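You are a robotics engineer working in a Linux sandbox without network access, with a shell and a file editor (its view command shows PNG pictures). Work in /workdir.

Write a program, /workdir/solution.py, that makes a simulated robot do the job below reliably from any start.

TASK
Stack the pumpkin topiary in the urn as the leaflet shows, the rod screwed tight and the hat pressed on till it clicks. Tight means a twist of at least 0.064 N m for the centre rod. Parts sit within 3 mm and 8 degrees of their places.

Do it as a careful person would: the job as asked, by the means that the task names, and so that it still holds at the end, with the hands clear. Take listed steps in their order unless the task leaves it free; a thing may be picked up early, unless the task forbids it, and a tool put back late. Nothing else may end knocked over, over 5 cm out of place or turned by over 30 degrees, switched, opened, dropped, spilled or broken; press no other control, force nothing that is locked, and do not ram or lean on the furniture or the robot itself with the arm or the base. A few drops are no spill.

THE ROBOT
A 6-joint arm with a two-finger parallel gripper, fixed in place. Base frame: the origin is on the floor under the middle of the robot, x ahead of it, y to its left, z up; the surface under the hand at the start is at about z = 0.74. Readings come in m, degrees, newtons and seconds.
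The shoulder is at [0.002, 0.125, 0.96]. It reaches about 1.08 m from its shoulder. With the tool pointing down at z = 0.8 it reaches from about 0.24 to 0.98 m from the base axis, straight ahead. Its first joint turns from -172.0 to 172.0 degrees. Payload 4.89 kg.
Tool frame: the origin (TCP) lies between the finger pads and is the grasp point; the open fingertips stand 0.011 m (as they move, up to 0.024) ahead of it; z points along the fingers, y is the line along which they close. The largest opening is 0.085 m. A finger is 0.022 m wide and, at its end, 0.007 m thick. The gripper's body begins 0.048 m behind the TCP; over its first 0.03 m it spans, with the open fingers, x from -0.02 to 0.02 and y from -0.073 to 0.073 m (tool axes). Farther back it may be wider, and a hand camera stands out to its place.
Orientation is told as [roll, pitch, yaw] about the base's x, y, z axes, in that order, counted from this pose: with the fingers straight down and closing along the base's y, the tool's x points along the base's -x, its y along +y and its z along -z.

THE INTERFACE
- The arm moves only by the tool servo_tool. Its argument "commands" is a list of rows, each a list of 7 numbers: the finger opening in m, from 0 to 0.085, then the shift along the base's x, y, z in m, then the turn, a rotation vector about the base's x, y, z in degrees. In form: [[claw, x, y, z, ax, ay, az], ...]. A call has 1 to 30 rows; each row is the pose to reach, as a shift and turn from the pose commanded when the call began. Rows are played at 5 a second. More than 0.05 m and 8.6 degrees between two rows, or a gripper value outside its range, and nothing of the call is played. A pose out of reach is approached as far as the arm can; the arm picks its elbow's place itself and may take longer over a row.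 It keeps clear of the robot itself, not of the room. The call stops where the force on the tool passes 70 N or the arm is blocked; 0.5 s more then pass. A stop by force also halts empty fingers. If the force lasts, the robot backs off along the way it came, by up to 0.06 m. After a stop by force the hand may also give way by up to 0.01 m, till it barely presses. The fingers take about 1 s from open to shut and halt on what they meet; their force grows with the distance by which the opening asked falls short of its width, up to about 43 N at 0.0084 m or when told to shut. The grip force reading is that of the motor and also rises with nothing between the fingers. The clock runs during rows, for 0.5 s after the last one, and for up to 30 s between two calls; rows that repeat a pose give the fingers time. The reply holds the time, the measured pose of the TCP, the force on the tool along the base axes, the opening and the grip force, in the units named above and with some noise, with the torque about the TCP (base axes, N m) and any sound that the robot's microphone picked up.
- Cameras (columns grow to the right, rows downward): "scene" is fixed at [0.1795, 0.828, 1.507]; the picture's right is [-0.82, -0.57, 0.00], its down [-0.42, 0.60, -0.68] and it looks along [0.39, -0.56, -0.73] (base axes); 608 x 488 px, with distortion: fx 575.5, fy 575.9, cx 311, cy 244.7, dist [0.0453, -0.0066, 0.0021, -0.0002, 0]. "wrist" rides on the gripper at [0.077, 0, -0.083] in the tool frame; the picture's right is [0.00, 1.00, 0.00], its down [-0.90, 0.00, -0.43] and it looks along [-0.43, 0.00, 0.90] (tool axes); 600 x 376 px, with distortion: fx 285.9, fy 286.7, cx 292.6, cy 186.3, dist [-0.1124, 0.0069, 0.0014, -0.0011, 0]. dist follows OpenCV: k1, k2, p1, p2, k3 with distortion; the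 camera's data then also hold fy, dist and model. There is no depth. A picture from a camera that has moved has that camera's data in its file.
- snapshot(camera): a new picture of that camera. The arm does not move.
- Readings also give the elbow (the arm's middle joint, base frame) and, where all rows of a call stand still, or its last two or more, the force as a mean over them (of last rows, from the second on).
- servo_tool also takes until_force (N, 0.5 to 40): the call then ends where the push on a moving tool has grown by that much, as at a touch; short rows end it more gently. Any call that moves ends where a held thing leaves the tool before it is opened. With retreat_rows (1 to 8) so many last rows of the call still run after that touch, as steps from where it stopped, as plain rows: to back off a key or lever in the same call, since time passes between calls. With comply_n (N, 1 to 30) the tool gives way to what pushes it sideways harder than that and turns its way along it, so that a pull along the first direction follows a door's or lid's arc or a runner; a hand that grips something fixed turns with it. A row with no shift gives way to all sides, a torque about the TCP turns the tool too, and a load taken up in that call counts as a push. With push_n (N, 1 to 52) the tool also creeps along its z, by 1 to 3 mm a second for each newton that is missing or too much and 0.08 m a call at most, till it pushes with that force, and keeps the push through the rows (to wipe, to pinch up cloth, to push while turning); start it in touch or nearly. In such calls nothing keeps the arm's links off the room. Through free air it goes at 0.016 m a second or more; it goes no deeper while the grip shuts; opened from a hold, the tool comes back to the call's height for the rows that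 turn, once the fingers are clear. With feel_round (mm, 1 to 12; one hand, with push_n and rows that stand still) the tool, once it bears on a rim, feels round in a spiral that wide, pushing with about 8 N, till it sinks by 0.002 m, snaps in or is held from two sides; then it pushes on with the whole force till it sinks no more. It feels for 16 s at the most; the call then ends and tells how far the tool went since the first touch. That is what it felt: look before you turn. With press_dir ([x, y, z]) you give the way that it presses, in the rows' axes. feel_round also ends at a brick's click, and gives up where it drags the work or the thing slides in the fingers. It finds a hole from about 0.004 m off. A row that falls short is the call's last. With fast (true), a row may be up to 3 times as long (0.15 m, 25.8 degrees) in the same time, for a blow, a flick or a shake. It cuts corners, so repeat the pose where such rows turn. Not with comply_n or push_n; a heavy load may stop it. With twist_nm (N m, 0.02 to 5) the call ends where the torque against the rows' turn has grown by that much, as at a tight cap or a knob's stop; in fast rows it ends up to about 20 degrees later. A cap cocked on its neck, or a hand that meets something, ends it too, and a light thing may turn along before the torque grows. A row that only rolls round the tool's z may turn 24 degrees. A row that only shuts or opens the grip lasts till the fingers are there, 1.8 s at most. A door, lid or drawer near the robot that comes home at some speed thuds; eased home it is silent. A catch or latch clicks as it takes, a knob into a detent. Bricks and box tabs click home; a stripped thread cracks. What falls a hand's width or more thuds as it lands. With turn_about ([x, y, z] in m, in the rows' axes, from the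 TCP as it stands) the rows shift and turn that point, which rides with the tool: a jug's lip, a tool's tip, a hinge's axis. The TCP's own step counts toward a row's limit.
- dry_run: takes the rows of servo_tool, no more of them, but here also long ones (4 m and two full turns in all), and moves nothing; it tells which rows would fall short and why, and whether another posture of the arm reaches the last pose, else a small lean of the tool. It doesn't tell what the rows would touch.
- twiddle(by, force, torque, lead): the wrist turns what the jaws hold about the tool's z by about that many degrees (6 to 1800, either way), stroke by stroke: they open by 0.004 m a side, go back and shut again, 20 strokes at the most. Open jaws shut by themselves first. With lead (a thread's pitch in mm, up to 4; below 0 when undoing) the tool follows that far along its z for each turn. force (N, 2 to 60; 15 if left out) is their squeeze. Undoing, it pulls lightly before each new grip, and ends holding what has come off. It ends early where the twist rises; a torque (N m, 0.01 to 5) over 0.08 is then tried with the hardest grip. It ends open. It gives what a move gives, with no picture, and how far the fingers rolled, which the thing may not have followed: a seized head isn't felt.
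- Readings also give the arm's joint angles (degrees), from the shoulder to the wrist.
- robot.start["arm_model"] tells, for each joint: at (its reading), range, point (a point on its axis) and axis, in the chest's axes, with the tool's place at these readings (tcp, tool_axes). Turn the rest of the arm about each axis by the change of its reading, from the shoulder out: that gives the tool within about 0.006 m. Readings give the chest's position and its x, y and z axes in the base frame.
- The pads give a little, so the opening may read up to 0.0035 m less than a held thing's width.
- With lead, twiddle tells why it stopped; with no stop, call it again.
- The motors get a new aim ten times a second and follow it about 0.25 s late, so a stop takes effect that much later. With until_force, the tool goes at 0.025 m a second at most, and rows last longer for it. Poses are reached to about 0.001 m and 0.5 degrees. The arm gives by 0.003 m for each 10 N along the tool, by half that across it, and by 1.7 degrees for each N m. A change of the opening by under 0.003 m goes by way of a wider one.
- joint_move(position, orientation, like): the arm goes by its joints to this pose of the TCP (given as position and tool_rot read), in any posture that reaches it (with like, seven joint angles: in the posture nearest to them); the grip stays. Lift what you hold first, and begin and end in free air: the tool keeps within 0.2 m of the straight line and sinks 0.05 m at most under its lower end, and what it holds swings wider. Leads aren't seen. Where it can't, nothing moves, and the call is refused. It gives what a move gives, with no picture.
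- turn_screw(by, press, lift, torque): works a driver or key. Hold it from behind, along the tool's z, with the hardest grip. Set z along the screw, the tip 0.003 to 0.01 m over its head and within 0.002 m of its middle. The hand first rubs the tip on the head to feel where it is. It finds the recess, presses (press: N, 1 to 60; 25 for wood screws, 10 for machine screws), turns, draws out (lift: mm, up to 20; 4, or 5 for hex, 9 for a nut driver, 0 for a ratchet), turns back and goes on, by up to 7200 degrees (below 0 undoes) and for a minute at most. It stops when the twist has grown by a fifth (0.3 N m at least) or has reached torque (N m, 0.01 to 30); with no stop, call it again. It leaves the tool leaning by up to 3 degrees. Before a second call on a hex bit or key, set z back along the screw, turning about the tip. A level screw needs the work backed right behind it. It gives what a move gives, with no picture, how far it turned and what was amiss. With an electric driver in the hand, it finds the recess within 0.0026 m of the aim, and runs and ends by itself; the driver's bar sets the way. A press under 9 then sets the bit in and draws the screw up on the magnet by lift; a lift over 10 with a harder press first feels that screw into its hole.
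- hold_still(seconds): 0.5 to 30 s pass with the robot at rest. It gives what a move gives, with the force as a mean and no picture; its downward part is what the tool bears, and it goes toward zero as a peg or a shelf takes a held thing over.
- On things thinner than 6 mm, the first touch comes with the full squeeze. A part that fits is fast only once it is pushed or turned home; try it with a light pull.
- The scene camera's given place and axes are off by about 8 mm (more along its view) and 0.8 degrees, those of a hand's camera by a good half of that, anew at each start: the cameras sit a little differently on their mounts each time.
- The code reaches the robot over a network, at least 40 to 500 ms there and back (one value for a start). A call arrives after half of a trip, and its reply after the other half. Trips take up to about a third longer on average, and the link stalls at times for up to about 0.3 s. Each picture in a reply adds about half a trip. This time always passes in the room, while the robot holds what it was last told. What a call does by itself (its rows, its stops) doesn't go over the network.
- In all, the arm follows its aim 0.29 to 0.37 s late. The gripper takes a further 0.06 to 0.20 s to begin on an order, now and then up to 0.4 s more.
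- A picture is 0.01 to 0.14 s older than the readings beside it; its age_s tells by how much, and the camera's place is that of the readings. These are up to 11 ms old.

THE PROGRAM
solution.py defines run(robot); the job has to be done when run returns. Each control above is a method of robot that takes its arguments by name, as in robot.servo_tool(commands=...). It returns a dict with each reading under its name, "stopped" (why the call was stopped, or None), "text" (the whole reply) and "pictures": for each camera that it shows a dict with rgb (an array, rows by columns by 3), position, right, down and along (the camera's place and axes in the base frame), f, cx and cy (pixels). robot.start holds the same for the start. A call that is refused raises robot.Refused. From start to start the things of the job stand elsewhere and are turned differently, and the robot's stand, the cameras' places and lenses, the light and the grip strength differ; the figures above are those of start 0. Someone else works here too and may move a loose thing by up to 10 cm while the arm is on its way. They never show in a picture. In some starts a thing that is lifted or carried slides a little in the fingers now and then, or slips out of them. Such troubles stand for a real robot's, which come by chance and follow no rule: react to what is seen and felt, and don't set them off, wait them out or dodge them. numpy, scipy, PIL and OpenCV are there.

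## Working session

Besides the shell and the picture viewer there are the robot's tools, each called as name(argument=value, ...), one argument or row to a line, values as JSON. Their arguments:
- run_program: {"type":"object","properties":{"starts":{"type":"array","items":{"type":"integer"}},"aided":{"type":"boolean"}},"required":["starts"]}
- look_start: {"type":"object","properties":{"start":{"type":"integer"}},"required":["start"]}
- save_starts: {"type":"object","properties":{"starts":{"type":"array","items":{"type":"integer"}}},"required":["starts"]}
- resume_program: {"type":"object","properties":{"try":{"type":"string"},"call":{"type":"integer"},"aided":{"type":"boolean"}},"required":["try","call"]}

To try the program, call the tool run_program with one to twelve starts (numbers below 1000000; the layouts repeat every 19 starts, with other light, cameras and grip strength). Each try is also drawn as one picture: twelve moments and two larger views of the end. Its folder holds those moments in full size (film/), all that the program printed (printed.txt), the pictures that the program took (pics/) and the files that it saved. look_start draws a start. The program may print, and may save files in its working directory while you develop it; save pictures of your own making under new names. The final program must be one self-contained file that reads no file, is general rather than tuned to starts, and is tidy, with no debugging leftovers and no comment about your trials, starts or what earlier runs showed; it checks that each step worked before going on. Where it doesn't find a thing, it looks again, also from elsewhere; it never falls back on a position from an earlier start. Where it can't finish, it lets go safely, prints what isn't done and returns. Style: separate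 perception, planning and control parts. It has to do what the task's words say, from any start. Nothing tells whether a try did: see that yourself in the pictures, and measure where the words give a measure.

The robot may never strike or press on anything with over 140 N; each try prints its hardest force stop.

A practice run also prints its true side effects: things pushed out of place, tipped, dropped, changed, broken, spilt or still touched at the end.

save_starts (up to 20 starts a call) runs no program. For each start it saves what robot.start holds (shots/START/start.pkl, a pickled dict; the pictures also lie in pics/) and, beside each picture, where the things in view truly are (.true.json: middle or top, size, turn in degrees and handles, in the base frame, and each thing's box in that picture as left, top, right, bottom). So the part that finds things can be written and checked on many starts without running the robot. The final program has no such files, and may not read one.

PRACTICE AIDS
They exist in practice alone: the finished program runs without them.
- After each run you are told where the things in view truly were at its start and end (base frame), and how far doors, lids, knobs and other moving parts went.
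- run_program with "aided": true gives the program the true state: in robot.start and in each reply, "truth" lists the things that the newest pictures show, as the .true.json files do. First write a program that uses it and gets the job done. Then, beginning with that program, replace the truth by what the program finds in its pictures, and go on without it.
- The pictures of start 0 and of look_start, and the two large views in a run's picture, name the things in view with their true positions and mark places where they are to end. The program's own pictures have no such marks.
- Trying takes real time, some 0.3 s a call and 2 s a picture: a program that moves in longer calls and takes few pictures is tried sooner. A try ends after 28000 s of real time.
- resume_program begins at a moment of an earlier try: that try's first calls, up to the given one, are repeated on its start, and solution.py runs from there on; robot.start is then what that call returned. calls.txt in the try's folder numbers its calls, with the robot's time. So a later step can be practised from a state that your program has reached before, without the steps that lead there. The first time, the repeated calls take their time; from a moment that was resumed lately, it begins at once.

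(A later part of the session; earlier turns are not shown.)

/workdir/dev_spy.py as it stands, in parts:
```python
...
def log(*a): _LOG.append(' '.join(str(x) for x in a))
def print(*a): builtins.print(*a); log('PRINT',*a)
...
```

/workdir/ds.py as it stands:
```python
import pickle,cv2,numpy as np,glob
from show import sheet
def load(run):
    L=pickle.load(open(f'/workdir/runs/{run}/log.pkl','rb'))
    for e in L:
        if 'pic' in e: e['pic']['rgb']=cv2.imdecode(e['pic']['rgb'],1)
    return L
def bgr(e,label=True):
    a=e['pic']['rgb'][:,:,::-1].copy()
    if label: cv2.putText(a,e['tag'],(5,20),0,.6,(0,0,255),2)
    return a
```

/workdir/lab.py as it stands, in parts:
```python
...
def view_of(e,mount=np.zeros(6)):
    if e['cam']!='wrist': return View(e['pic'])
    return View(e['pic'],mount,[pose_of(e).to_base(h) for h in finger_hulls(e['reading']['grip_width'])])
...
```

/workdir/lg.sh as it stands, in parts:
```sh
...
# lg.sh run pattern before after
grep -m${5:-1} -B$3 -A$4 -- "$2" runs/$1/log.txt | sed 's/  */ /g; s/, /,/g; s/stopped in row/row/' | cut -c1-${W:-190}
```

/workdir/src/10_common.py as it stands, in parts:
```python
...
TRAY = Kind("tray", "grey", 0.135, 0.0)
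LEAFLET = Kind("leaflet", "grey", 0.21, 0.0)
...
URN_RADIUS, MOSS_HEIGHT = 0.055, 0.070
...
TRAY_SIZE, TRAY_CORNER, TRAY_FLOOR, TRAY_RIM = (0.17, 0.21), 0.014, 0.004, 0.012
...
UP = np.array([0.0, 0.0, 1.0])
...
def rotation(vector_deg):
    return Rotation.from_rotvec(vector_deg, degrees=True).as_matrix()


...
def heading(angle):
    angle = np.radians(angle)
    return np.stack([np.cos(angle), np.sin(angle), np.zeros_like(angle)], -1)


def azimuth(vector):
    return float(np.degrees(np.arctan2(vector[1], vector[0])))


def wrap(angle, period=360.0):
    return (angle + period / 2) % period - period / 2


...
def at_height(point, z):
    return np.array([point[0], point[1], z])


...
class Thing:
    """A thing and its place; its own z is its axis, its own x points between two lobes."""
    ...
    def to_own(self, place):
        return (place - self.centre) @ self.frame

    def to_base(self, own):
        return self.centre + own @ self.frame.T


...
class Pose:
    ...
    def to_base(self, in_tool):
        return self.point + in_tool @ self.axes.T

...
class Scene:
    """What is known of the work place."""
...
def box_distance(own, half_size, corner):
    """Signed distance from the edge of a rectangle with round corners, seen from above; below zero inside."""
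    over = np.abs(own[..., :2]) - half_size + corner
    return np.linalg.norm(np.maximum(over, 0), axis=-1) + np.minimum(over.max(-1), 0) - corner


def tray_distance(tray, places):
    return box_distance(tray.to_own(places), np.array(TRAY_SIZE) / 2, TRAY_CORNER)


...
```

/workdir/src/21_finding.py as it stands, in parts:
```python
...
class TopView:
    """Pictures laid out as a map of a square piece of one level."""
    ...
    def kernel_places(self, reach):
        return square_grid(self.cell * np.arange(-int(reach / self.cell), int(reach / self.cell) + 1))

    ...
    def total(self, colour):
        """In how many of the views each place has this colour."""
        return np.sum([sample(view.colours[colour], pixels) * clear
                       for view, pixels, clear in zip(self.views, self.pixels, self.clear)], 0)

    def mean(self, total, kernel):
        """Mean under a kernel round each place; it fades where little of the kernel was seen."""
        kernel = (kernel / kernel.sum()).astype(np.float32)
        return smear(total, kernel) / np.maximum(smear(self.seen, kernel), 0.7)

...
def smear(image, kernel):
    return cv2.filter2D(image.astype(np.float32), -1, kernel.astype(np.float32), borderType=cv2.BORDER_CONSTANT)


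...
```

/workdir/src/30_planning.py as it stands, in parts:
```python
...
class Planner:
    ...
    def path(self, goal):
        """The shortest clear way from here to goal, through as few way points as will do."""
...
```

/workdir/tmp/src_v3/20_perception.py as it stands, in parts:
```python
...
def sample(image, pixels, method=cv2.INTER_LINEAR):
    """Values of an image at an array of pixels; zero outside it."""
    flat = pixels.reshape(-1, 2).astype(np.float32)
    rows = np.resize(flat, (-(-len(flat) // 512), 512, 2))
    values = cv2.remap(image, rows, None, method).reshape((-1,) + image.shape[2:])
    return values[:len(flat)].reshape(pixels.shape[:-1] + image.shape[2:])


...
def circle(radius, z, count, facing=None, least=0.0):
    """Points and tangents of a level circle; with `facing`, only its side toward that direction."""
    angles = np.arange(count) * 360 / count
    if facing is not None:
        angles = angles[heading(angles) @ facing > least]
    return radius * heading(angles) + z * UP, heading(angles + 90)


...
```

```bash
cd /workdir && grep -n "^M\|PRINT\|CYCLE\|TOUCH" runs/036_start7/log.txt | sed 's/  */ /g; s/, /,/g; s/stopped in row/row/' | cut -c1-210 | head -60
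```

```text
9:M calibrate moss in the urn [0.6893 0.4177 0.8102] tilt 0.0 sup 0.93 vis 0.69 moved [0. 0. 0.] err [ 2.3 2.7 29.2] truetilt 0 yawerr -11.0
10:M furn (array([0.783,0.413,0.74 ]),0) [(array([0.582,0.602]),90),(array([0.598,0.209]),80)] True
11:M update_parts [('witch ',[0.637,0.634]),('leaf c',[0.474,0.756]),('purple',[0.518,0.331]),('leaf c',[0.547,0.485]),('centre',[0.637,0.568]),('orange',[0.681,0.231]),('white ',[0.404,0.383])] known 7
23:M calibrate moss in the urn [0.6739 0.3844 0.8188] tilt 0.0 sup 0.38 vis 0.99 moved [0. 0. 0.] err [-6.1 26.4 37.8] truetilt 0 yawerr -11.0
24:PRINT Trying again: the views of the urn do not agree.
34:M calibrate moss in the urn [0.6826 0.3602 0.8102] tilt 0.0 sup 0.97 vis 0.69 moved [0. 0. 0.] err [ 2.6 2.2 29.2] truetilt 0 yawerr -11.0
35:M furn (array([0.784,0.413,0.74 ]),0) [(array([0.583,0.601]),90),(array([0.599,0.207]),80)] True
36:M update_parts [('witch ',[0.638,0.633]),('leaf c',[0.474,0.755]),('leaf c',[0.548,0.483]),('centre',[0.638,0.567]),('purple',[0.519,0.328]),('orange',[0.682,0.23]),('white ',[0.404,0.381])] known 7
48:M calibrate moss in the urn [0.6799 0.3585 0.8099] tilt 0.0 sup 0.98 vis 0.92 moved [0. 0. 0.] err [-0.1 0.5 28.9] truetilt 0 yawerr -11.0
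49:M measure_urn_yaw 9.473758892791192
50:M furn (array([0.48 ,0.519,0.74 ]),90) [(array([0.596,0.206]),81)] True
51:M update_parts [('leaf c',[0.545,0.482]),('orange',[0.679,0.228]),('white ',[0.402,0.38]),('purple',[0.516,0.328])] known 7
52:CYCLE 0
55:M update_parts [('leaf c',[0.545,0.482])] known 7
58:M confirm leaf collar [0.5448 0.4824 0.7444] tilt 0.0 sup 0.98 vis 1.00 moved [-0.1 0.1 0. ] err [-0.2 0.4 0.4] truetilt 0 yawerr 0.5
68:CYCLE 1
77:M update_parts [('purple',[0.517,0.327]),('orange',[0.679,0.229]),('white ',[0.402,0.38])] known 6
78:M find_leaf_patches [array([0.74286 ,0.40947474,0.75185949])]
85:M measure_fallen_collar leaf collar [0.7388 0.4086 0.7559] tilt 33.4 sup 0.83 vis 1.00 moved [0. 0. 0.] err [-0.2 0.6 0.9] truetilt 33 yawerr -0.4
88:M confirm leaf collar [0.7385 0.4087 0.7559] tilt 33.4 sup 0.91 vis 1.00 moved [-0.2 0.1 0. ] err [-0.5 0.7 0.9] truetilt 33 yawerr 0.4
89: . 124 end 147.0 [0.746,0.4044,0.8059] [23.7,13.0,56.6] F [-0.5,-0.5,0.4] T [0.02,-0.01,0.0] g 0.059 0.1 row 6: TOUCH 
90:PRINT Trying again: the fingers met something on their way down to the leaf collar.
101:M update_parts [('purple',[0.517,0.327]),('orange',[0.679,0.228]),('white ',[0.402,0.38])] known 6
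102:M find_leaf_patches [array([0.74286 ,0.40947474,0.75185949])]
109:M measure_fallen_collar leaf collar [0.7388 0.4085 0.7558] tilt 32.9 sup 0.83 vis 1.00 moved [0. 0. 0.] err [-0.2 0.5 0.8] truetilt 33 yawerr -0.4
112:M confirm leaf collar [0.7383 0.4088 0.7558] tilt 32.9 sup 0.94 vis 1.00 moved [-0.5 0.3 0. ] err [-0.7 0.8 0.8] truetilt 33 yawerr -0.0
113: . 159 end 187.8 [0.7467,0.4045,0.8007] [22.8,12.8,56.4] F [-1.1,-0.5,0.5] T [0.02,-0.02,-0.02] g 0.0591 0.0 row 8: TOUCH 
114:PRINT Trying again: the fingers met something on their way down to the leaf collar.
125:M update_parts [('purple',[0.516,0.327]),('orange',[0.679,0.229]),('white ',[0.401,0.38])] known 6
126:M find_leaf_patches [array([0.74286 ,0.40947474,0.75185949])]
133:M measure_fallen_collar leaf collar [0.7387 0.4085 0.7556] tilt 32.8 sup 0.82 vis 1.00 moved [0. 0. 0.] err [-0.3 0.5 0.6] truetilt 33 yawerr -0.4
136:M confirm leaf collar [0.7384 0.4088 0.7556] tilt 32.8 sup 0.93 vis 1.00 moved [-0.3 0.3 0. ] err [-0.6 0.8 0.6] truetilt 33 yawerr 0.4
137: . 194 end 228.8 [0.746,0.4058,0.7928] [22.5,12.6,56.2] F [-0.9,0.5,-1.0] T [-0.02,-0.01,0.01] g 0.0593 0.0 row 8: TOUCH 
138:PRINT Trying again: the fingers met something on their way down to the leaf collar.
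149:M update_parts [('purple',[0.516,0.327]),('orange',[0.679,0.228]),('white ',[0.402,0.38])] known 6
150:M find_leaf_patches [array([0.74286 ,0.40947474,0.75185949])]
157:M measure_fallen_collar leaf collar [0.7388 0.4086 0.7557] tilt 33.1 sup 0.83 vis 1.00 moved [0. 0. 0.] err [-0.2 0.6 0.7] truetilt 33 yawerr -0.3
160:M confirm leaf collar [0.7384 0.4088 0.7557] tilt 33.1 sup 0.92 vis 0.99 moved [-0.4 0.2 0. ] err [-0.6 0.8 0.7] truetilt 33 yawerr 0.1
161: . 229 end 270.1 [0.7475,0.4061,0.7902] [22.6,13.1,56.1] F [-0.5,0.0,0.0] T [0.01,-0.01,0.01] g 0.0592 0.0 row 9: TOUCH 
162:PRINT Trying again: the fingers met something on their way down to the leaf collar.
173:M update_parts [('purple',[0.516,0.327]),('orange',[0.679,0.229]),('white ',[0.402,0.38])] known 6
174:M find_leaf_patches [array([0.74286 ,0.40947474,0.75185949])]
181:M measure_fallen_collar leaf collar [0.7386 0.4087 0.7557] tilt 32.4 sup 0.82 vis 1.00 moved [0. 0. 0.] err [-0.4 0.7 0.7] truetilt 33 yawerr -0.4
184:M confirm leaf collar [0.7385 0.4087 0.7557] tilt 32.4 sup 0.89 vis 0.98 moved [-0.1 -0. 0. ] err [-0.5 0.7 0.7] truetilt 33 yawerr 0.2
186: . 265 end 312.8 [0.747,0.4043,0.7838] [23.1,12.9,56.1] F [-0.4,0.3,-0.2] T [-0.04,0.0,-0.02] g 0.0591 0.2 row 3: TOUCH 
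187:PRINT Trying again: the fingers met something on their way down to the leaf collar.
198:M update_parts [('purple',[0.517,0.327]),('orange',[0.679,0.229]),('white ',[0.402,0.38])] known 6
199:M find_leaf_patches [array([0.74286 ,0.40947474,0.75185949])]
206:M measure_fallen_collar leaf collar [0.7387 0.4086 0.7558] tilt 32.8 sup 0.83 vis 1.00 moved [0. 0. 0.] err [-0.3 0.6 0.8] truetilt 33 yawerr -0.6
209:M confirm leaf collar [0.7384 0.4091 0.7558] tilt 32.8 sup 0.89 vis 1.00 moved [-0.3 0.5 0. ] err [-0.6 1.1 0.8] truetilt 33 yawerr 0.7
211: . 301 end 357.3 [0.7461,0.4053,0.7773] [22.8,12.7,56.2] F [-0.9,0.3,0.1] T [-0.02,0.01,0.0] g 0.0591 0.0 row 4: TOUCH 
216: . 308 end 369.5 [0.5361,0.4069,0.7667] [0.4,-11.1,66.3] F [0.6,-0.4,0.5] T [-0.03,-0.01,-0.01] g 0.0438 33.4 foot 0.7403 row 19: TOUCH 
221:M update_parts [('orange',[0.679,0.228]),('purple',[0.516,0.327]),('leaf c',[0.54,0.414]),('white ',[0.402,0.379])] known 7
224:M update_parts [('purple',[0.517,0.327]),('leaf c',[0.539,0.414])] known 7
227:M confirm leaf collar [0.5388 0.4145 0.7444] tilt 0.0 sup 0.98 vis 1.00 moved [-0.2 0.1 0. ] err [-0.2 0.5 0.4] truetilt 0 yawerr -0.2
233:PRINT 1 plinth [([0.739,0.408,0.755],33)] ok
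238:CYCLE 2
247:M update_parts [('purple',[0.516,0.327]),('orange',[0.679,0.229]),('white ',[0.402,0.38]),('leaf c',[0.517,0.145])] known 7
248:M find_leaf_patches [array([0.51786 ,0.14547474,0.75185949])]
255:M measure_fallen_collar leaf collar [0.5178 0.1457 0.7536] tilt 14.1 sup 0.95 vis 1.00 moved [0. 0. 0.] err [-0.2 -0.3 -0.4] truetilt 15 yawerr -0.7
```

View /workdir/runs/036_start7/film.png

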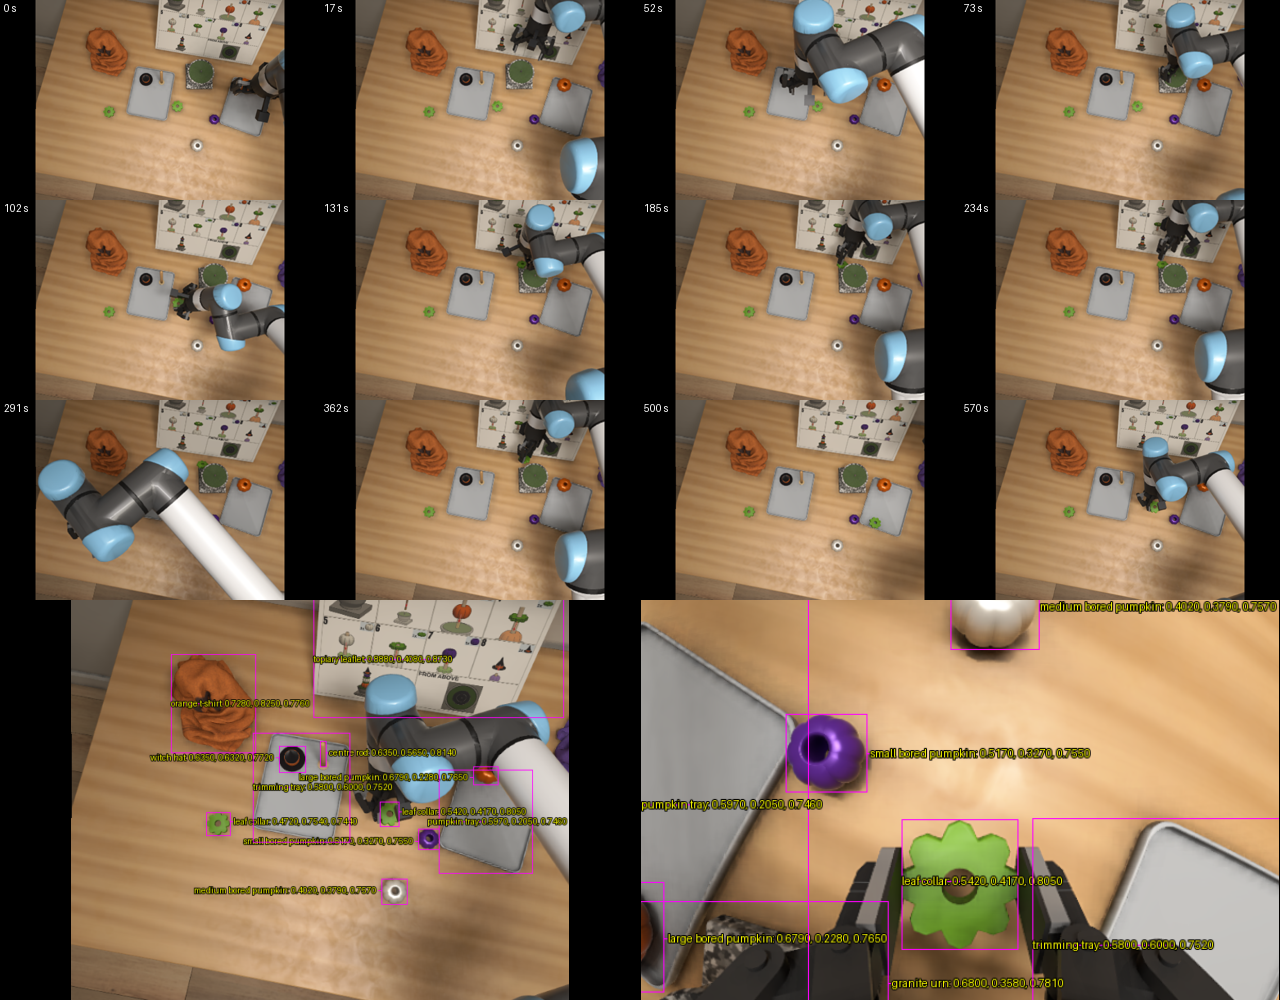

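```bash
cd /workdir
cat lab.py; ls runs/*/log.pkl | wc -l; ls -d runs/* | sed 's/_start.*//' | sort | uniq -c | awk '{printf "%s:%s ",$2,$1}'
```

```text
exec(open('/workdir/src/10_common.py').read())
exec(open('/workdir/src/20_perception.py').read())
import os,sys,time
if os.path.exists('/workdir/src/21_finding.py'): exec(open('/workdir/src/21_finding.py').read())
from ds import *
RUNS=['008_start0']+[f'009_start{k}' for k in range(1,7)]+[f'012_start{k}' for k in (7,8,9,10,20,21)]
KINDS={'large':LARGE,'medium':MEDIUM,'small':SMALL,'leaf ':COLLAR,'centre':ROD,'witch':HAT}
def kind_of(t): return next((v for k,v in KINDS.items() if t['name'].startswith(k)),None)
def truth_part(t):
    c=np.array(t['centre'],float); k=kind_of(t)
    if not t['tilt']: c[2]=(np.mean(t['foot_top_z']) if t['foot_top_z'][0]>.75 else t['foot_top_z'][0]+k.height/2)
    return Thing(k,c,rotation(UP*t['yaw']))
def shot(k):
    s=pickle.load(open(f'/workdir/shots/{k}/start.pkl','rb'))
    import json
    T=json.load(open(glob.glob(f'/workdir/shots/{k}/**/*scene*.true.json',recursive=True)[0]))
    return s,(T if isinstance(T,list) else T['things'])
MOUNTS=pickle.load(open('/workdir/tmp/mounts.pkl','rb'))
def pose_of(e):
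    r=e['reading']; return Pose(np.array(r['position']),r['tool_rot'][2],r['tool_rot'][1],r['tool_rot'][0])
def view_of(e,mount=np.zeros(6)):
    if e['cam']!='wrist': return View(e['pic'])
    return View(e['pic'],mount,[pose_of(e).to_base(h) for h in finger_hulls(e['reading']['grip_width'])])
def tile(v,thing,size=260,zoom=.72):
    own,_=lines_of(thing,v); px=v.project(thing.to_base(own)); c=(px.max(0)+px.min(0))/2; sc=size/2/(np.ptp(px,axis=0).max()*zoom)
    a=v.rgb[...,::-1].copy(); a[...,2]+=50*(1-v.clear)
    im=cv2.warpAffine(a.clip(0,255).astype(np.uint8),np.array([[sc,0,size/2-sc*c[0]],[0,sc,size/2-sc*c[1]]]),(size,size),flags=cv2.INTER_CUBIC)
    for q in (px-c)*sc+size/2: cv2.circle(im,tuple(q.round().astype(int).tolist()),1,(255,255,0),-1)
    return im
def put(im,s,y=14): cv2.putText(im,s,(3,y),0,.45,(0,255,255),1); return im
np.set_printoptions(precision=4,suppress=True,linewidth=170)
109
runs/002:1 runs/003:1 runs/004:1 runs/005:1 runs/006:1 runs/007:1 runs/008:1 runs/009:6 runs/010:1 runs/011:1 runs/012:6 runs/013:1 runs/014:12 runs/015:1 runs/016:2 runs/017:1 runs/018:12 runs/019:12 runs/020:3 runs/021:2 runs/022:1 runs/023:1 runs/024:1 runs/025:12 runs/026:1 runs/027:1 runs/031:12 runs/032:8 runs/033:4 runs/034:1 runs/035:1 runs/036:4 
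```

```bash
cd /workdir && cat ds.py && cat > tmp/surv.py <<'E'
import sys; sys.path.insert(0,'/workdir')
exec(open('/workdir/lab.py').read())
def surveys():
    out=[]
    for p in sorted(glob.glob('/workdir/runs/0[1-9]*/log.pkl')):
        run=p.split('/')[-2]
        if int(run[:3])<18: continue
        L=pickle.load(open(p,'rb'))
        sc=[i for i,e in enumerate(L) if e['cam']=='scene' and e['mount'] is not None]
        if len(sc)<2: continue
        a,b=sc[-2],sc[-1]
        if b-a!=4 or len(L)<b+7: continue
        after=L[b+6]
        if not np.any(after['mount']): continue
        T={}
        for e in L[:b+7]:
            for t in e['truth'] or []: T[t['name']+('%.2f'%t['centre'][0] if 'collar' in t['name'] else '')]=t
        out.append(dict(run=run,high=L[a+1:b],over=[L[a],L[b]],close=L[b+1:b+6],mount=after['mount'],moss=after['moss'],T=T))
    return out
def dec(e):
    e=dict(e); p=dict(e['pic']); p['rgb']=cv2.imdecode(p['rgb'],1); e['pic']=p; return e
def build(s):
    V=lambda es:[view_of(dec(e),s['mount']) for e in es]
    sc=Scene(); sc.moss=s['moss']; sc.table=sc.moss[2]-MOSS_HEIGHT
    return sc,V(s['high']),V(s['close']),V(s['over'])
def true_leaflet(s):
    t=next((t for n,t in s['T'].items() if 'leaflet' in n),None)
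    if t is None: return None
    yaw=t['yaw']+90
    return Thing(LEAFLET,at_height(np.array(t['centre'])-.095*heading(yaw),.74),rotation(yaw*UP))
if __name__=='__main__':
    S=surveys(); pickle.dump(S,open('/workdir/tmp/surveys.pkl','wb')); print(len(S))
    seen=set()
    for s in S:
        l=true_leaflet(s); k=int(s['run'].split('start')[1])%19
        if l is not None and k not in seen:
            seen.add(k); o=l.to_own(s['moss']); print(k,'yaw-az %.0f'%wrap(l.yaw-azimuth(s['moss'])),'yaw %.0f'%l.yaw,'urn in leaflet',o[:2].round(2), 'r %.2f'%np.hypot(*l.centre[:2]))
E
python3 tmp/surv.py
```

```text
import pickle,cv2,numpy as np,glob
from show import sheet
def load(run):
    L=pickle.load(open(f'/workdir/runs/{run}/log.pkl','rb'))
    for e in L:
        if 'pic' in e: e['pic']['rgb']=cv2.imdecode(e['pic']['rgb'],1)
    return L
def bgr(e,label=True):
    a=e['pic']['rgb'][:,:,::-1].copy()
    if label: cv2.putText(a,e['tag'],(5,20),0,.6,(0,0,255),2)
    return a
67
11 yaw-az -22 yaw -90 urn in leaflet [-0.21  0.01] r 0.92
17 yaw-az 33 yaw 91 urn in leaflet [-0.3  0. ] r 0.94
18 yaw-az -40 yaw -94 urn in leaflet [-0.29  0.03] r 0.87
3 yaw-az -29 yaw -90 urn in leaflet [-0.33 -0.  ] r 0.93
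4 yaw-az 39 yaw 47 urn in leaflet [-0.17  0.  ] r 0.96
5 yaw-az -34 yaw -92 urn in leaflet [-0.27 -0.1 ] r 0.93
6 yaw-az -14 yaw 1 urn in leaflet [-0.17 -0.04] r 0.85
7 yaw-az -31 yaw 0 urn in leaflet [-0.09  0.  ] r 0.88
8 yaw-az -32 yaw 0 urn in leaflet [-0.21 -0.01] r 0.86
9 yaw-az -32 yaw -90 urn in leaflet [-0.21  0.02] r 0.90
10 yaw-az -26 yaw 0 urn in leaflet [-0.21  0.04] r 0.80
12 yaw-az -32 yaw -90 urn in leaflet [-0.26 -0.  ] r 0.90
13 yaw-az -23 yaw -84 urn in leaflet [-0.19  0.05] r 0.92
14 yaw-az -24 yaw -88 urn in leaflet [-0.15  0.05] r 0.91
15 yaw-az -29 yaw 1 urn in leaflet [-0.19  0.04] r 0.83
16 yaw-az -28 yaw -90 urn in leaflet [-0.28 -0.04] r 0.95
0 yaw-az -20 yaw 4 urn in leaflet [-0.16  0.03] r 0.80
2 yaw-az -18 yaw -88 urn in leaflet [-0.23  0.03] r 0.85
1 yaw-az -22 yaw -88 urn in leaflet [-0.3   0.05] r 0.88
```

```bash
cd /workdir && cat > tmp/lf.py <<'E'
exec(open('/workdir/tmp/surv.py').read().split("if __name__")[0])
S=pickle.load(open('/workdir/tmp/surveys.pkl','rb'))
def paper(own): return (own[..., 0] > 0.002) & (own[..., 0] < 0.035) & (np.abs(own[..., 1]) < LEAFLET.radius - 0.01)
def table(own): return (np.abs(own[..., 0] + 0.012) < 0.01) & (np.abs(own[..., 1]) < LEAFLET.radius) | (np.abs(own[..., 0]) < 0.02) & (np.abs(np.abs(own[..., 1]) - LEAFLET.radius - 0.025) < 0.012)
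def scores(views,sc,l,even):
    top = TopView(views, at_height(sc.moss, sc.table), 0.62, 0.005)
    around,grey=top.kernel_places(.25),top.total('grey'); seen=top.seen
    if even: w=1/np.maximum(seen,1); grey=grey*w; top.seen=seen*w
    good,bad,where=-1,-1,None
    for yaw in azimuth(sc.moss)+np.arange(-90,91,3):
        own=around@rotation(yaw*UP); pl=top.places
        allowed=(np.abs((pl - sc.moss) @ heading(yaw) - 0.23) < 0.17) & (np.abs((pl - sc.moss) @ heading(yaw + 90)) < 0.2)
        s=(top.mean(grey,paper(own))+top.mean(top.seen-grey,table(own))-1)*allowed
        near=(np.abs(l.to_own(pl)[...,0])<.04)&(abs(wrap(yaw-l.yaw))<15)
        good=max(good,(s*near).max()); b=(s*~near).max()
        if b>bad: bad=b
    return good,bad
R=[]
for s in S:
    l=true_leaflet(s)
    if l is None: continue
    sc,H,C,O=build(s)
    r=[scores(v,sc,l,even) for even in (0,1) for v in (H+O[-1:],H+C+O[-1:])]
    R.append(np.ravel(r))
    m=[a-b for a,b in r]
    if min(m)<.15: print(s['run'],np.round(r,2).tolist())
R=np.array(R); print(len(R)); print('min good',R[:,::2].min(0),'max bad',R[:,1::2].max(0),'min margin',(R[:,::2]-R[:,1::2]).min(0),'mean',(R[:,::2]-R[:,1::2]).mean(0))
E
time python3 tmp/lf.py
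```

```text
018_start23 [[0.5899999737739563, 0.46000000834465027], [0.7400000095367432, 0.550000011920929], [0.5899999737739563, 0.5199999809265137], [0.7400000095367432, 0.5099999904632568]]
019_start31 [[0.5899999737739563, 0.4699999988079071], [0.7300000190734863, 0.5299999713897705], [0.5699999928474426, 0.3700000047683716], [0.7099999785423279, 0.41999998688697815]]
019_start33 [[0.7200000286102295, 0.5199999809265137], [0.6299999952316284, 0.550000011920929], [0.7300000190734863, 0.4399999976158142], [0.6399999856948853, 0.5]]
019_start36 [[0.6600000262260437, 0.5299999713897705], [0.7699999809265137, 0.6100000143051147], [0.6399999856948853, 0.41999998688697815], [0.7599999904632568, 0.4699999988079071]]
025_start40 [[0.6200000047683716, 0.5199999809265137], [0.75, 0.5600000023841858], [0.6100000143051147, 0.4300000071525574], [0.7400000095367432, 0.46000000834465027]]
025_start45 [[0.6000000238418579, 0.5], [0.7300000190734863, 0.5600000023841858], [0.6000000238418579, 0.5], [0.7200000286102295, 0.5099999904632568]]
031_start49 [[0.6700000166893005, 0.5699999928474426], [0.7799999713897705, 0.5400000214576721], [0.6700000166893005, 0.47999998927116394], [0.7599999904632568, 0.5099999904632568]]
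032_start1 [[0.699999988079071, 0.5899999737739563], [0.7900000214576721, 0.5899999737739563], [0.7200000286102295, 0.4699999988079071], [0.7799999713897705, 0.5099999904632568]]
032_start7 [[0.6000000238418579, 0.4399999976158142], [0.5299999713897705, 0.49000000953674316], [0.5899999737739563, 0.41999998688697815], [0.5299999713897705, 0.46000000834465027]]
033_start1 [[0.6899999976158142, 0.5899999737739563], [0.7900000214576721, 0.6000000238418579], [0.7099999785423279, 0.4699999988079071], [0.7799999713897705, 0.5099999904632568]]
036_start7 [[0.6100000143051147, 0.4699999988079071], [0.5600000023841858, 0.5699999928474426], [0.6200000047683716, 0.46000000834465027], [0.5699999928474426, 0.49000000953674316]]
67
min good [0.5901 0.5312 0.5727 0.5288] max bad [0.6568 0.6414 0.5389 0.5588] min margin [ 0.0942 -0.0152  0.0685  0.0645] mean [0.2594 0.2561 0.312  0.3102]
real	4m32.523s
user	4m31.223s
sys	0m0.409s
```

```bash
cd /workdir && cat > tmp/lf2.py <<'E'
exec(open('/workdir/tmp/surv.py').read().split("if __name__")[0])
S={s['run']:s for s in pickle.load(open('/workdir/tmp/surveys.pkl','rb'))}
rows=[]
for run in ('036_start7','018_start23','019_start31'):
    s=S[run]; sc,H,C,O=build(s); l=true_leaflet(s)
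    top=TopView(H+O[-1:],at_height(l.centre,sc.table),.42,.0025)
    rgb=sum(sample(v.rgb,p)*c[...,None] for v,p,c in zip(top.views,top.pixels,top.clear))/np.maximum(top.seen,.01)[...,None]
    g=top.total('grey')/np.maximum(top.seen,1)
    t2=TopView(H+C+O[-1:],at_height(l.centre,sc.table),.42,.0025); g2=t2.total('grey')/np.maximum(t2.seen,1)
    ims=[rgb[...,::-1].astype(np.uint8).copy()]+[cv2.cvtColor((x*255).astype(np.uint8),8) for x in (g,g2)]
    for im in ims:
        for sgn in (-1,1):
            q=((l.to_base(np.array([0,sgn*.21,0]))-top.places[0,0])[:2]/.0025).astype(int); cv2.circle(im,tuple(q.tolist()),3,(0,0,255),-1)
    rows.append(np.hstack(ims))
cv2.imwrite('tmp/v.png',np.vstack(rows))
E
python3 tmp/lf2.py
```

```text
(no output)
```

View /workdir/tmp/v.png

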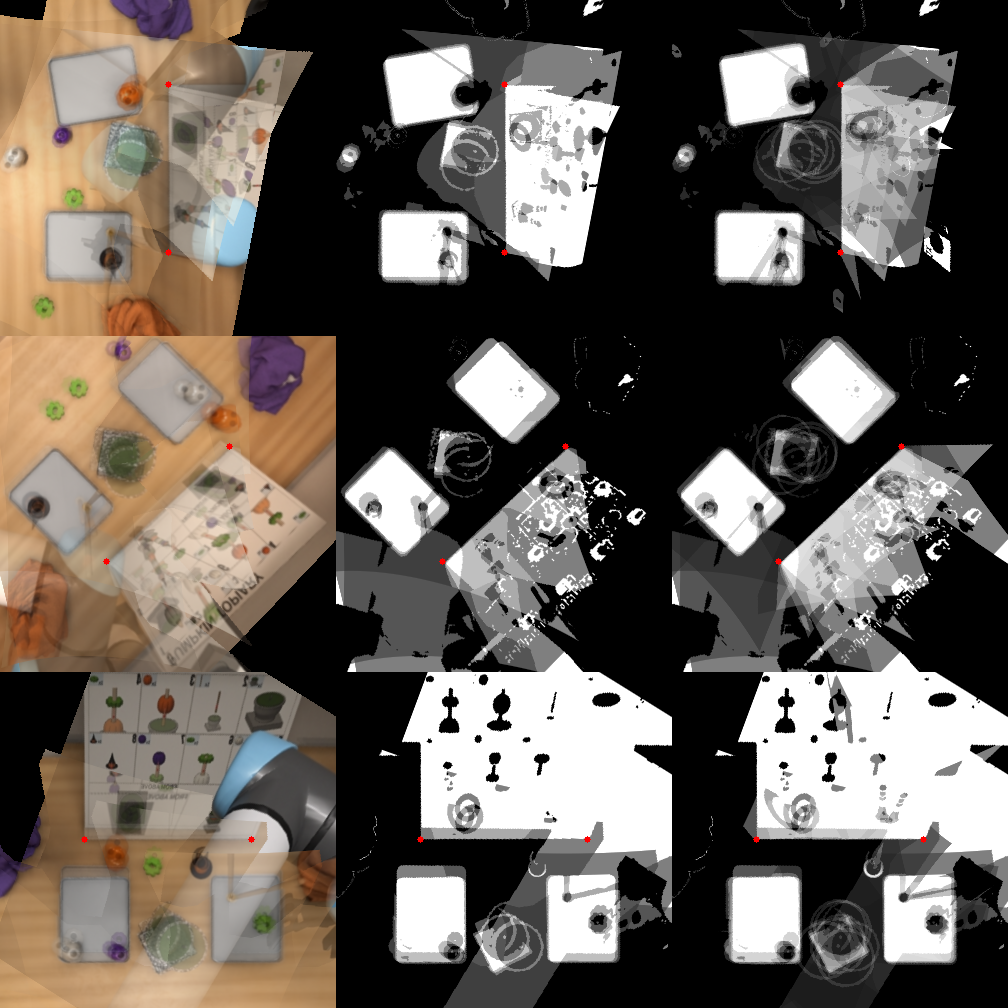

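```bash
cd /workdir && cat > tmp/lf3.py <<'E'
exec(open('/workdir/tmp/surv.py').read().split("if __name__")[0])
S=pickle.load(open('/workdir/tmp/surveys.pkl','rb'))
cv2.setNumThreads(1)
def greying(top,eps=0.04):
    total=0
    for view,pixels,clear in zip(top.views,top.pixels,top.clear):
        tone=sample(view.tone,pixels); blue=cv2.GaussianBlur(tone[...,2]-tone[...,1],(0,0),1.0)
        slope=np.array(np.gradient(blue)[::-1])
        total=total+slope*cv2.erode(clear,np.ones((5,5)))/np.hypot(np.hypot(*slope),eps)
    return total/np.maximum(top.seen,1)
def maps(top,kind,dist,mask,yaws):
    G=greying(top); around=top.kernel_places(kind.radius+.01)
    for yaw in yaws:
        own=around@rotation(yaw*UP); d=dist(own); ring=np.exp(-.5*(d/.003)**2)*mask(own); ring/=ring.sum()
        n=-np.array(np.gradient(d)[::-1])/top.cell
        yield yaw,sum(smear(g,ring*k) for g,k in zip(G,n))
def lscores(views,sc,l):
    top = TopView(views, at_height(sc.moss, sc.table), 0.62, 0.005); pl=top.places
    good,bad,err=-1,-1,None
    for yaw,s in maps(top,LEAFLET,lambda o:-o[...,0],lambda o:np.abs(o[...,1])<LEAFLET.radius,azimuth(sc.moss)+np.arange(-90,91,2)):
        s=s*((np.abs((pl - sc.moss) @ heading(yaw) - 0.23) < 0.17) & (np.abs((pl - sc.moss) @ heading(yaw + 90)) < 0.2))
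        near=(np.abs(l.to_own(pl)[...,0])<.03)&(abs(wrap(yaw-l.yaw))<10)
        if (s*near).max()>good: good=(s*near).max(); err=l.to_own(pl.reshape(-1,3)[(s*near).argmax()])
        bad=max(bad,(s*~near).max())
    return good,bad,err[0],err[1]
def tscores(views,sc,T):
    top = TopView(views, at_height(sc.moss, sc.table+TRAY_RIM), 0.5, 0.004); pl=top.places
    good,bad=[-1]*len(T),-1
    far=np.all([tray_distance(t,pl)>.07 for t in T],0)
    near=[np.linalg.norm((pl-t.centre)[...,:2],axis=-1)<.012 for t in T]
    for yaw,s in maps(top,TRAY,lambda o:box_distance(o,np.array(TRAY_SIZE)/2,TRAY_CORNER),lambda o:1,np.arange(0,180,3)):
        good=[max(g,(s*n).max()) for g,n in zip(good,near)]; bad=max(bad,(s*far).max())
    return min(good),bad
R=[];k=int(sys.argv[1])
for s in S[k::2]:
    l=true_leaflet(s); T=[Thing(TRAY,np.array(t['centre']),rotation((t['yaw']+90)*UP)) for n,t in s['T'].items() if 'tray' in n]
    sc,H,C,O=build(s)
    r=np.r_[lscores(H+O[-1:],sc,l),lscores(H+C+O[-1:],sc,l),lscores(H,sc,l)[:2],tscores(H,sc,T),tscores(H+C,sc,T)]
    R.append(r)
    if min(r[0]-r[1],r[4]-r[5],r[10]-r[11],r[12]-r[13])<.2 or max(abs(r[[3,7]]))>.03: print(s['run'],r.round(2))
R=np.array(R); print('min',R.min(0).round(3)); print('mean',R.mean(0).round(3)); print('max',R.max(0).round(3))
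E
time (python3 tmp/lf3.py 0 > tmp/o0.txt & python3 tmp/lf3.py 1 > tmp/o1.txt; wait); cat tmp/o0.txt tmp/o1.txt
```

```text
018_start23 [ 0.6   0.56 -0.   -0.    0.74  0.46 -0.   -0.    0.89  0.44  0.91  0.35  0.88  0.3 ]
019_start31 [0.53 0.48 0.   0.01 0.66 0.41 0.   0.   0.92 0.49 0.91 0.47 0.84 0.43]
019_start33 [ 0.72  0.61 -0.   -0.01  0.76  0.51 -0.   -0.01  0.89  0.48  0.91  0.41  0.86  0.37]
032_start5 [ 0.61  0.42 -0.   -0.    0.64  0.41 -0.   -0.01  0.74  0.44  0.87  0.46  0.87  0.42]
032_start7 [ 0.59  0.41  0.   -0.01  0.69  0.41  0.   -0.    0.88  0.48  0.72  0.53  0.7   0.4 ]
033_start12 [ 0.59  0.41  0.   -0.01  0.69  0.39 -0.   -0.    0.92  0.49  0.91  0.47  0.86  0.44]
035_start5 [ 0.61  0.41 -0.   -0.01  0.65  0.4  -0.   -0.06  0.76  0.43  0.87  0.46  0.87  0.41]
036_start12 [ 0.58  0.39  0.   -0.01  0.68  0.39  0.   -0.    0.92  0.48  0.91  0.47  0.86  0.44]
036_start7 [ 0.58  0.45 -0.   -0.    0.7   0.45 -0.   -0.    0.86  0.51  0.75  0.53  0.73  0.51]
min [ 0.531  0.361 -0.01  -0.02   0.643  0.391 -0.005 -0.064  0.513  0.428  0.724  0.295  0.696  0.297]
mean [ 0.736  0.454  0.002 -0.001  0.759  0.436  0.001 -0.002  0.832  0.495  0.87   0.426  0.839  0.389]
max [0.893 0.612 0.008 0.025 0.875 0.51  0.006 0.023 0.921 0.545 0.919 0.535 0.881 0.508]
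018_start26 [ 0.62  0.51  0.   -0.01  0.71  0.46  0.   -0.    0.84  0.48  0.73  0.41  0.71  0.41]
019_start34 [ 0.67  0.51  0.    0.01  0.74  0.47 -0.    0.01  0.9   0.51  0.91  0.48  0.88  0.48]
019_start36 [ 0.56  0.52  0.02  0.01  0.56  0.42  0.01 -0.01  0.65  0.46  0.77  0.33  0.78  0.34]
019_start38 [ 0.56  0.4   0.    0.02  0.7   0.42  0.   -0.01  0.9   0.52  0.87  0.44  0.85  0.41]
021_start9 [ 0.65  0.46  0.   -0.    0.71  0.42  0.   -0.    0.86  0.53  0.88  0.46  0.87  0.43]
025_start40 [ 0.59  0.43  0.   -0.    0.68  0.42  0.   -0.    0.91  0.53  0.91  0.44  0.88  0.39]
025_start45 [0.65 0.51 0.   0.   0.73 0.44 0.   0.   0.84 0.48 0.75 0.44 0.71 0.4 ]
031_start49 [ 0.66  0.5   0.   -0.01  0.74  0.45  0.   -0.01  0.89  0.53  0.91  0.44  0.88  0.38]
032_start1 [ 0.53  0.44 -0.01 -0.    0.57  0.43  0.    0.    0.63  0.47  0.76  0.34  0.76  0.31]
032_start12 [ 0.59  0.4   0.   -0.    0.69  0.39  0.   -0.    0.92  0.49  0.91  0.47  0.86  0.44]
032_start9 [ 0.65  0.46  0.    0.    0.71  0.42  0.   -0.    0.87  0.54  0.88  0.46  0.87  0.43]
033_start1 [ 0.56  0.43 -0.01 -0.    0.54  0.43 -0.   -0.    0.55  0.47  0.76  0.31  0.76  0.28]
033_start6 [ 0.7   0.52  0.   -0.01  0.72  0.47  0.   -0.01  0.91  0.49  0.87  0.44  0.86  0.39]
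min [ 0.525  0.324 -0.008 -0.02   0.545  0.364 -0.004 -0.025  0.513  0.442  0.717  0.313  0.673  0.284]
mean [ 0.717  0.454  0.001  0.     0.74   0.432  0.001 -0.003  0.786  0.493  0.849  0.421  0.831  0.384]
max [0.9   0.523 0.016 0.021 0.855 0.472 0.005 0.02  0.918 0.545 0.917 0.485 0.884 0.485]
real	1m18.859s
user	2m33.866s
sys	0m0.614s
```

```bash
cd /workdir && python3 - <<'E'
s=open('tmp/lf3.py').read()
s=s.replace('''    return total/np.maximum(top.seen,1)''','''    return total/np.maximum(top.seen,1)
def greying2(top):
    H=TopView.__new__(TopView); 
    a=greying(top.a); b=greying(top.b)
    return np.where(ndimage.binary_erosion(top.a.seen>.5,iterations=2),a,b)*top.mask''')
s=s.replace("G=greying(top);","G=greying2(top) if hasattr(top,'a') else greying(top);")
s=s.replace("def lscores(views,sc,l):","def lscores(views,over,sc,l,T):").replace("0.62, 0.005); pl=top.places","0.62, 0.005); pl=top.places; top.a=top; top.b=TopView(over, at_height(sc.moss, sc.table), 0.62, 0.005); top.mask=np.all([tray_distance(t,pl)>.015 for t in T],0)")
s=s.replace("r=np.r_[lscores(H+O[-1:],sc,l),lscores(H+C+O[-1:],sc,l),lscores(H,sc,l)[:2],tscores(H,sc,T),tscores(H+C,sc,T)]","r=np.r_[lscores(H,O,sc,l,T),lscores(H+C,O,sc,l,T),lscores(O,O,sc,l,T)[:2]]")
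s=s.replace("min(r[0]-r[1],r[4]-r[5],r[10]-r[11],r[12]-r[13])<.2","min(r[0]-r[1],r[4]-r[5])<.3")
open('tmp/lf4.py','w').write(s)
E
time (python3 tmp/lf4.py 0 > tmp/o0.txt & python3 tmp/lf4.py 1 > tmp/o1.txt; wait); cat tmp/o0.txt tmp/o1.txt
```

```text
Shell command timed out.
Tool interaction exceeded 880.0 seconds.
```

```bash

```

```text
(no output)
```

```bash
cd /workdir; ps aux | grep -c "lf4" ; ps aux | grep python | head -5 | cut -c1-160; cat tmp/o0.txt tmp/o1.txt; ls -la tmp/lf4.py; free -m | head -2
```

```text
1
agent     8601  0.0  0.0   4320  2644 ?        S    03:33   0:00 grep python
-rw-r--r-- 1 agent agent 2841 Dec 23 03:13 tmp/lf4.py
               total        used        free      shared  buff/cache   available
Mem:            3987         295        3767          13          96        3691
```

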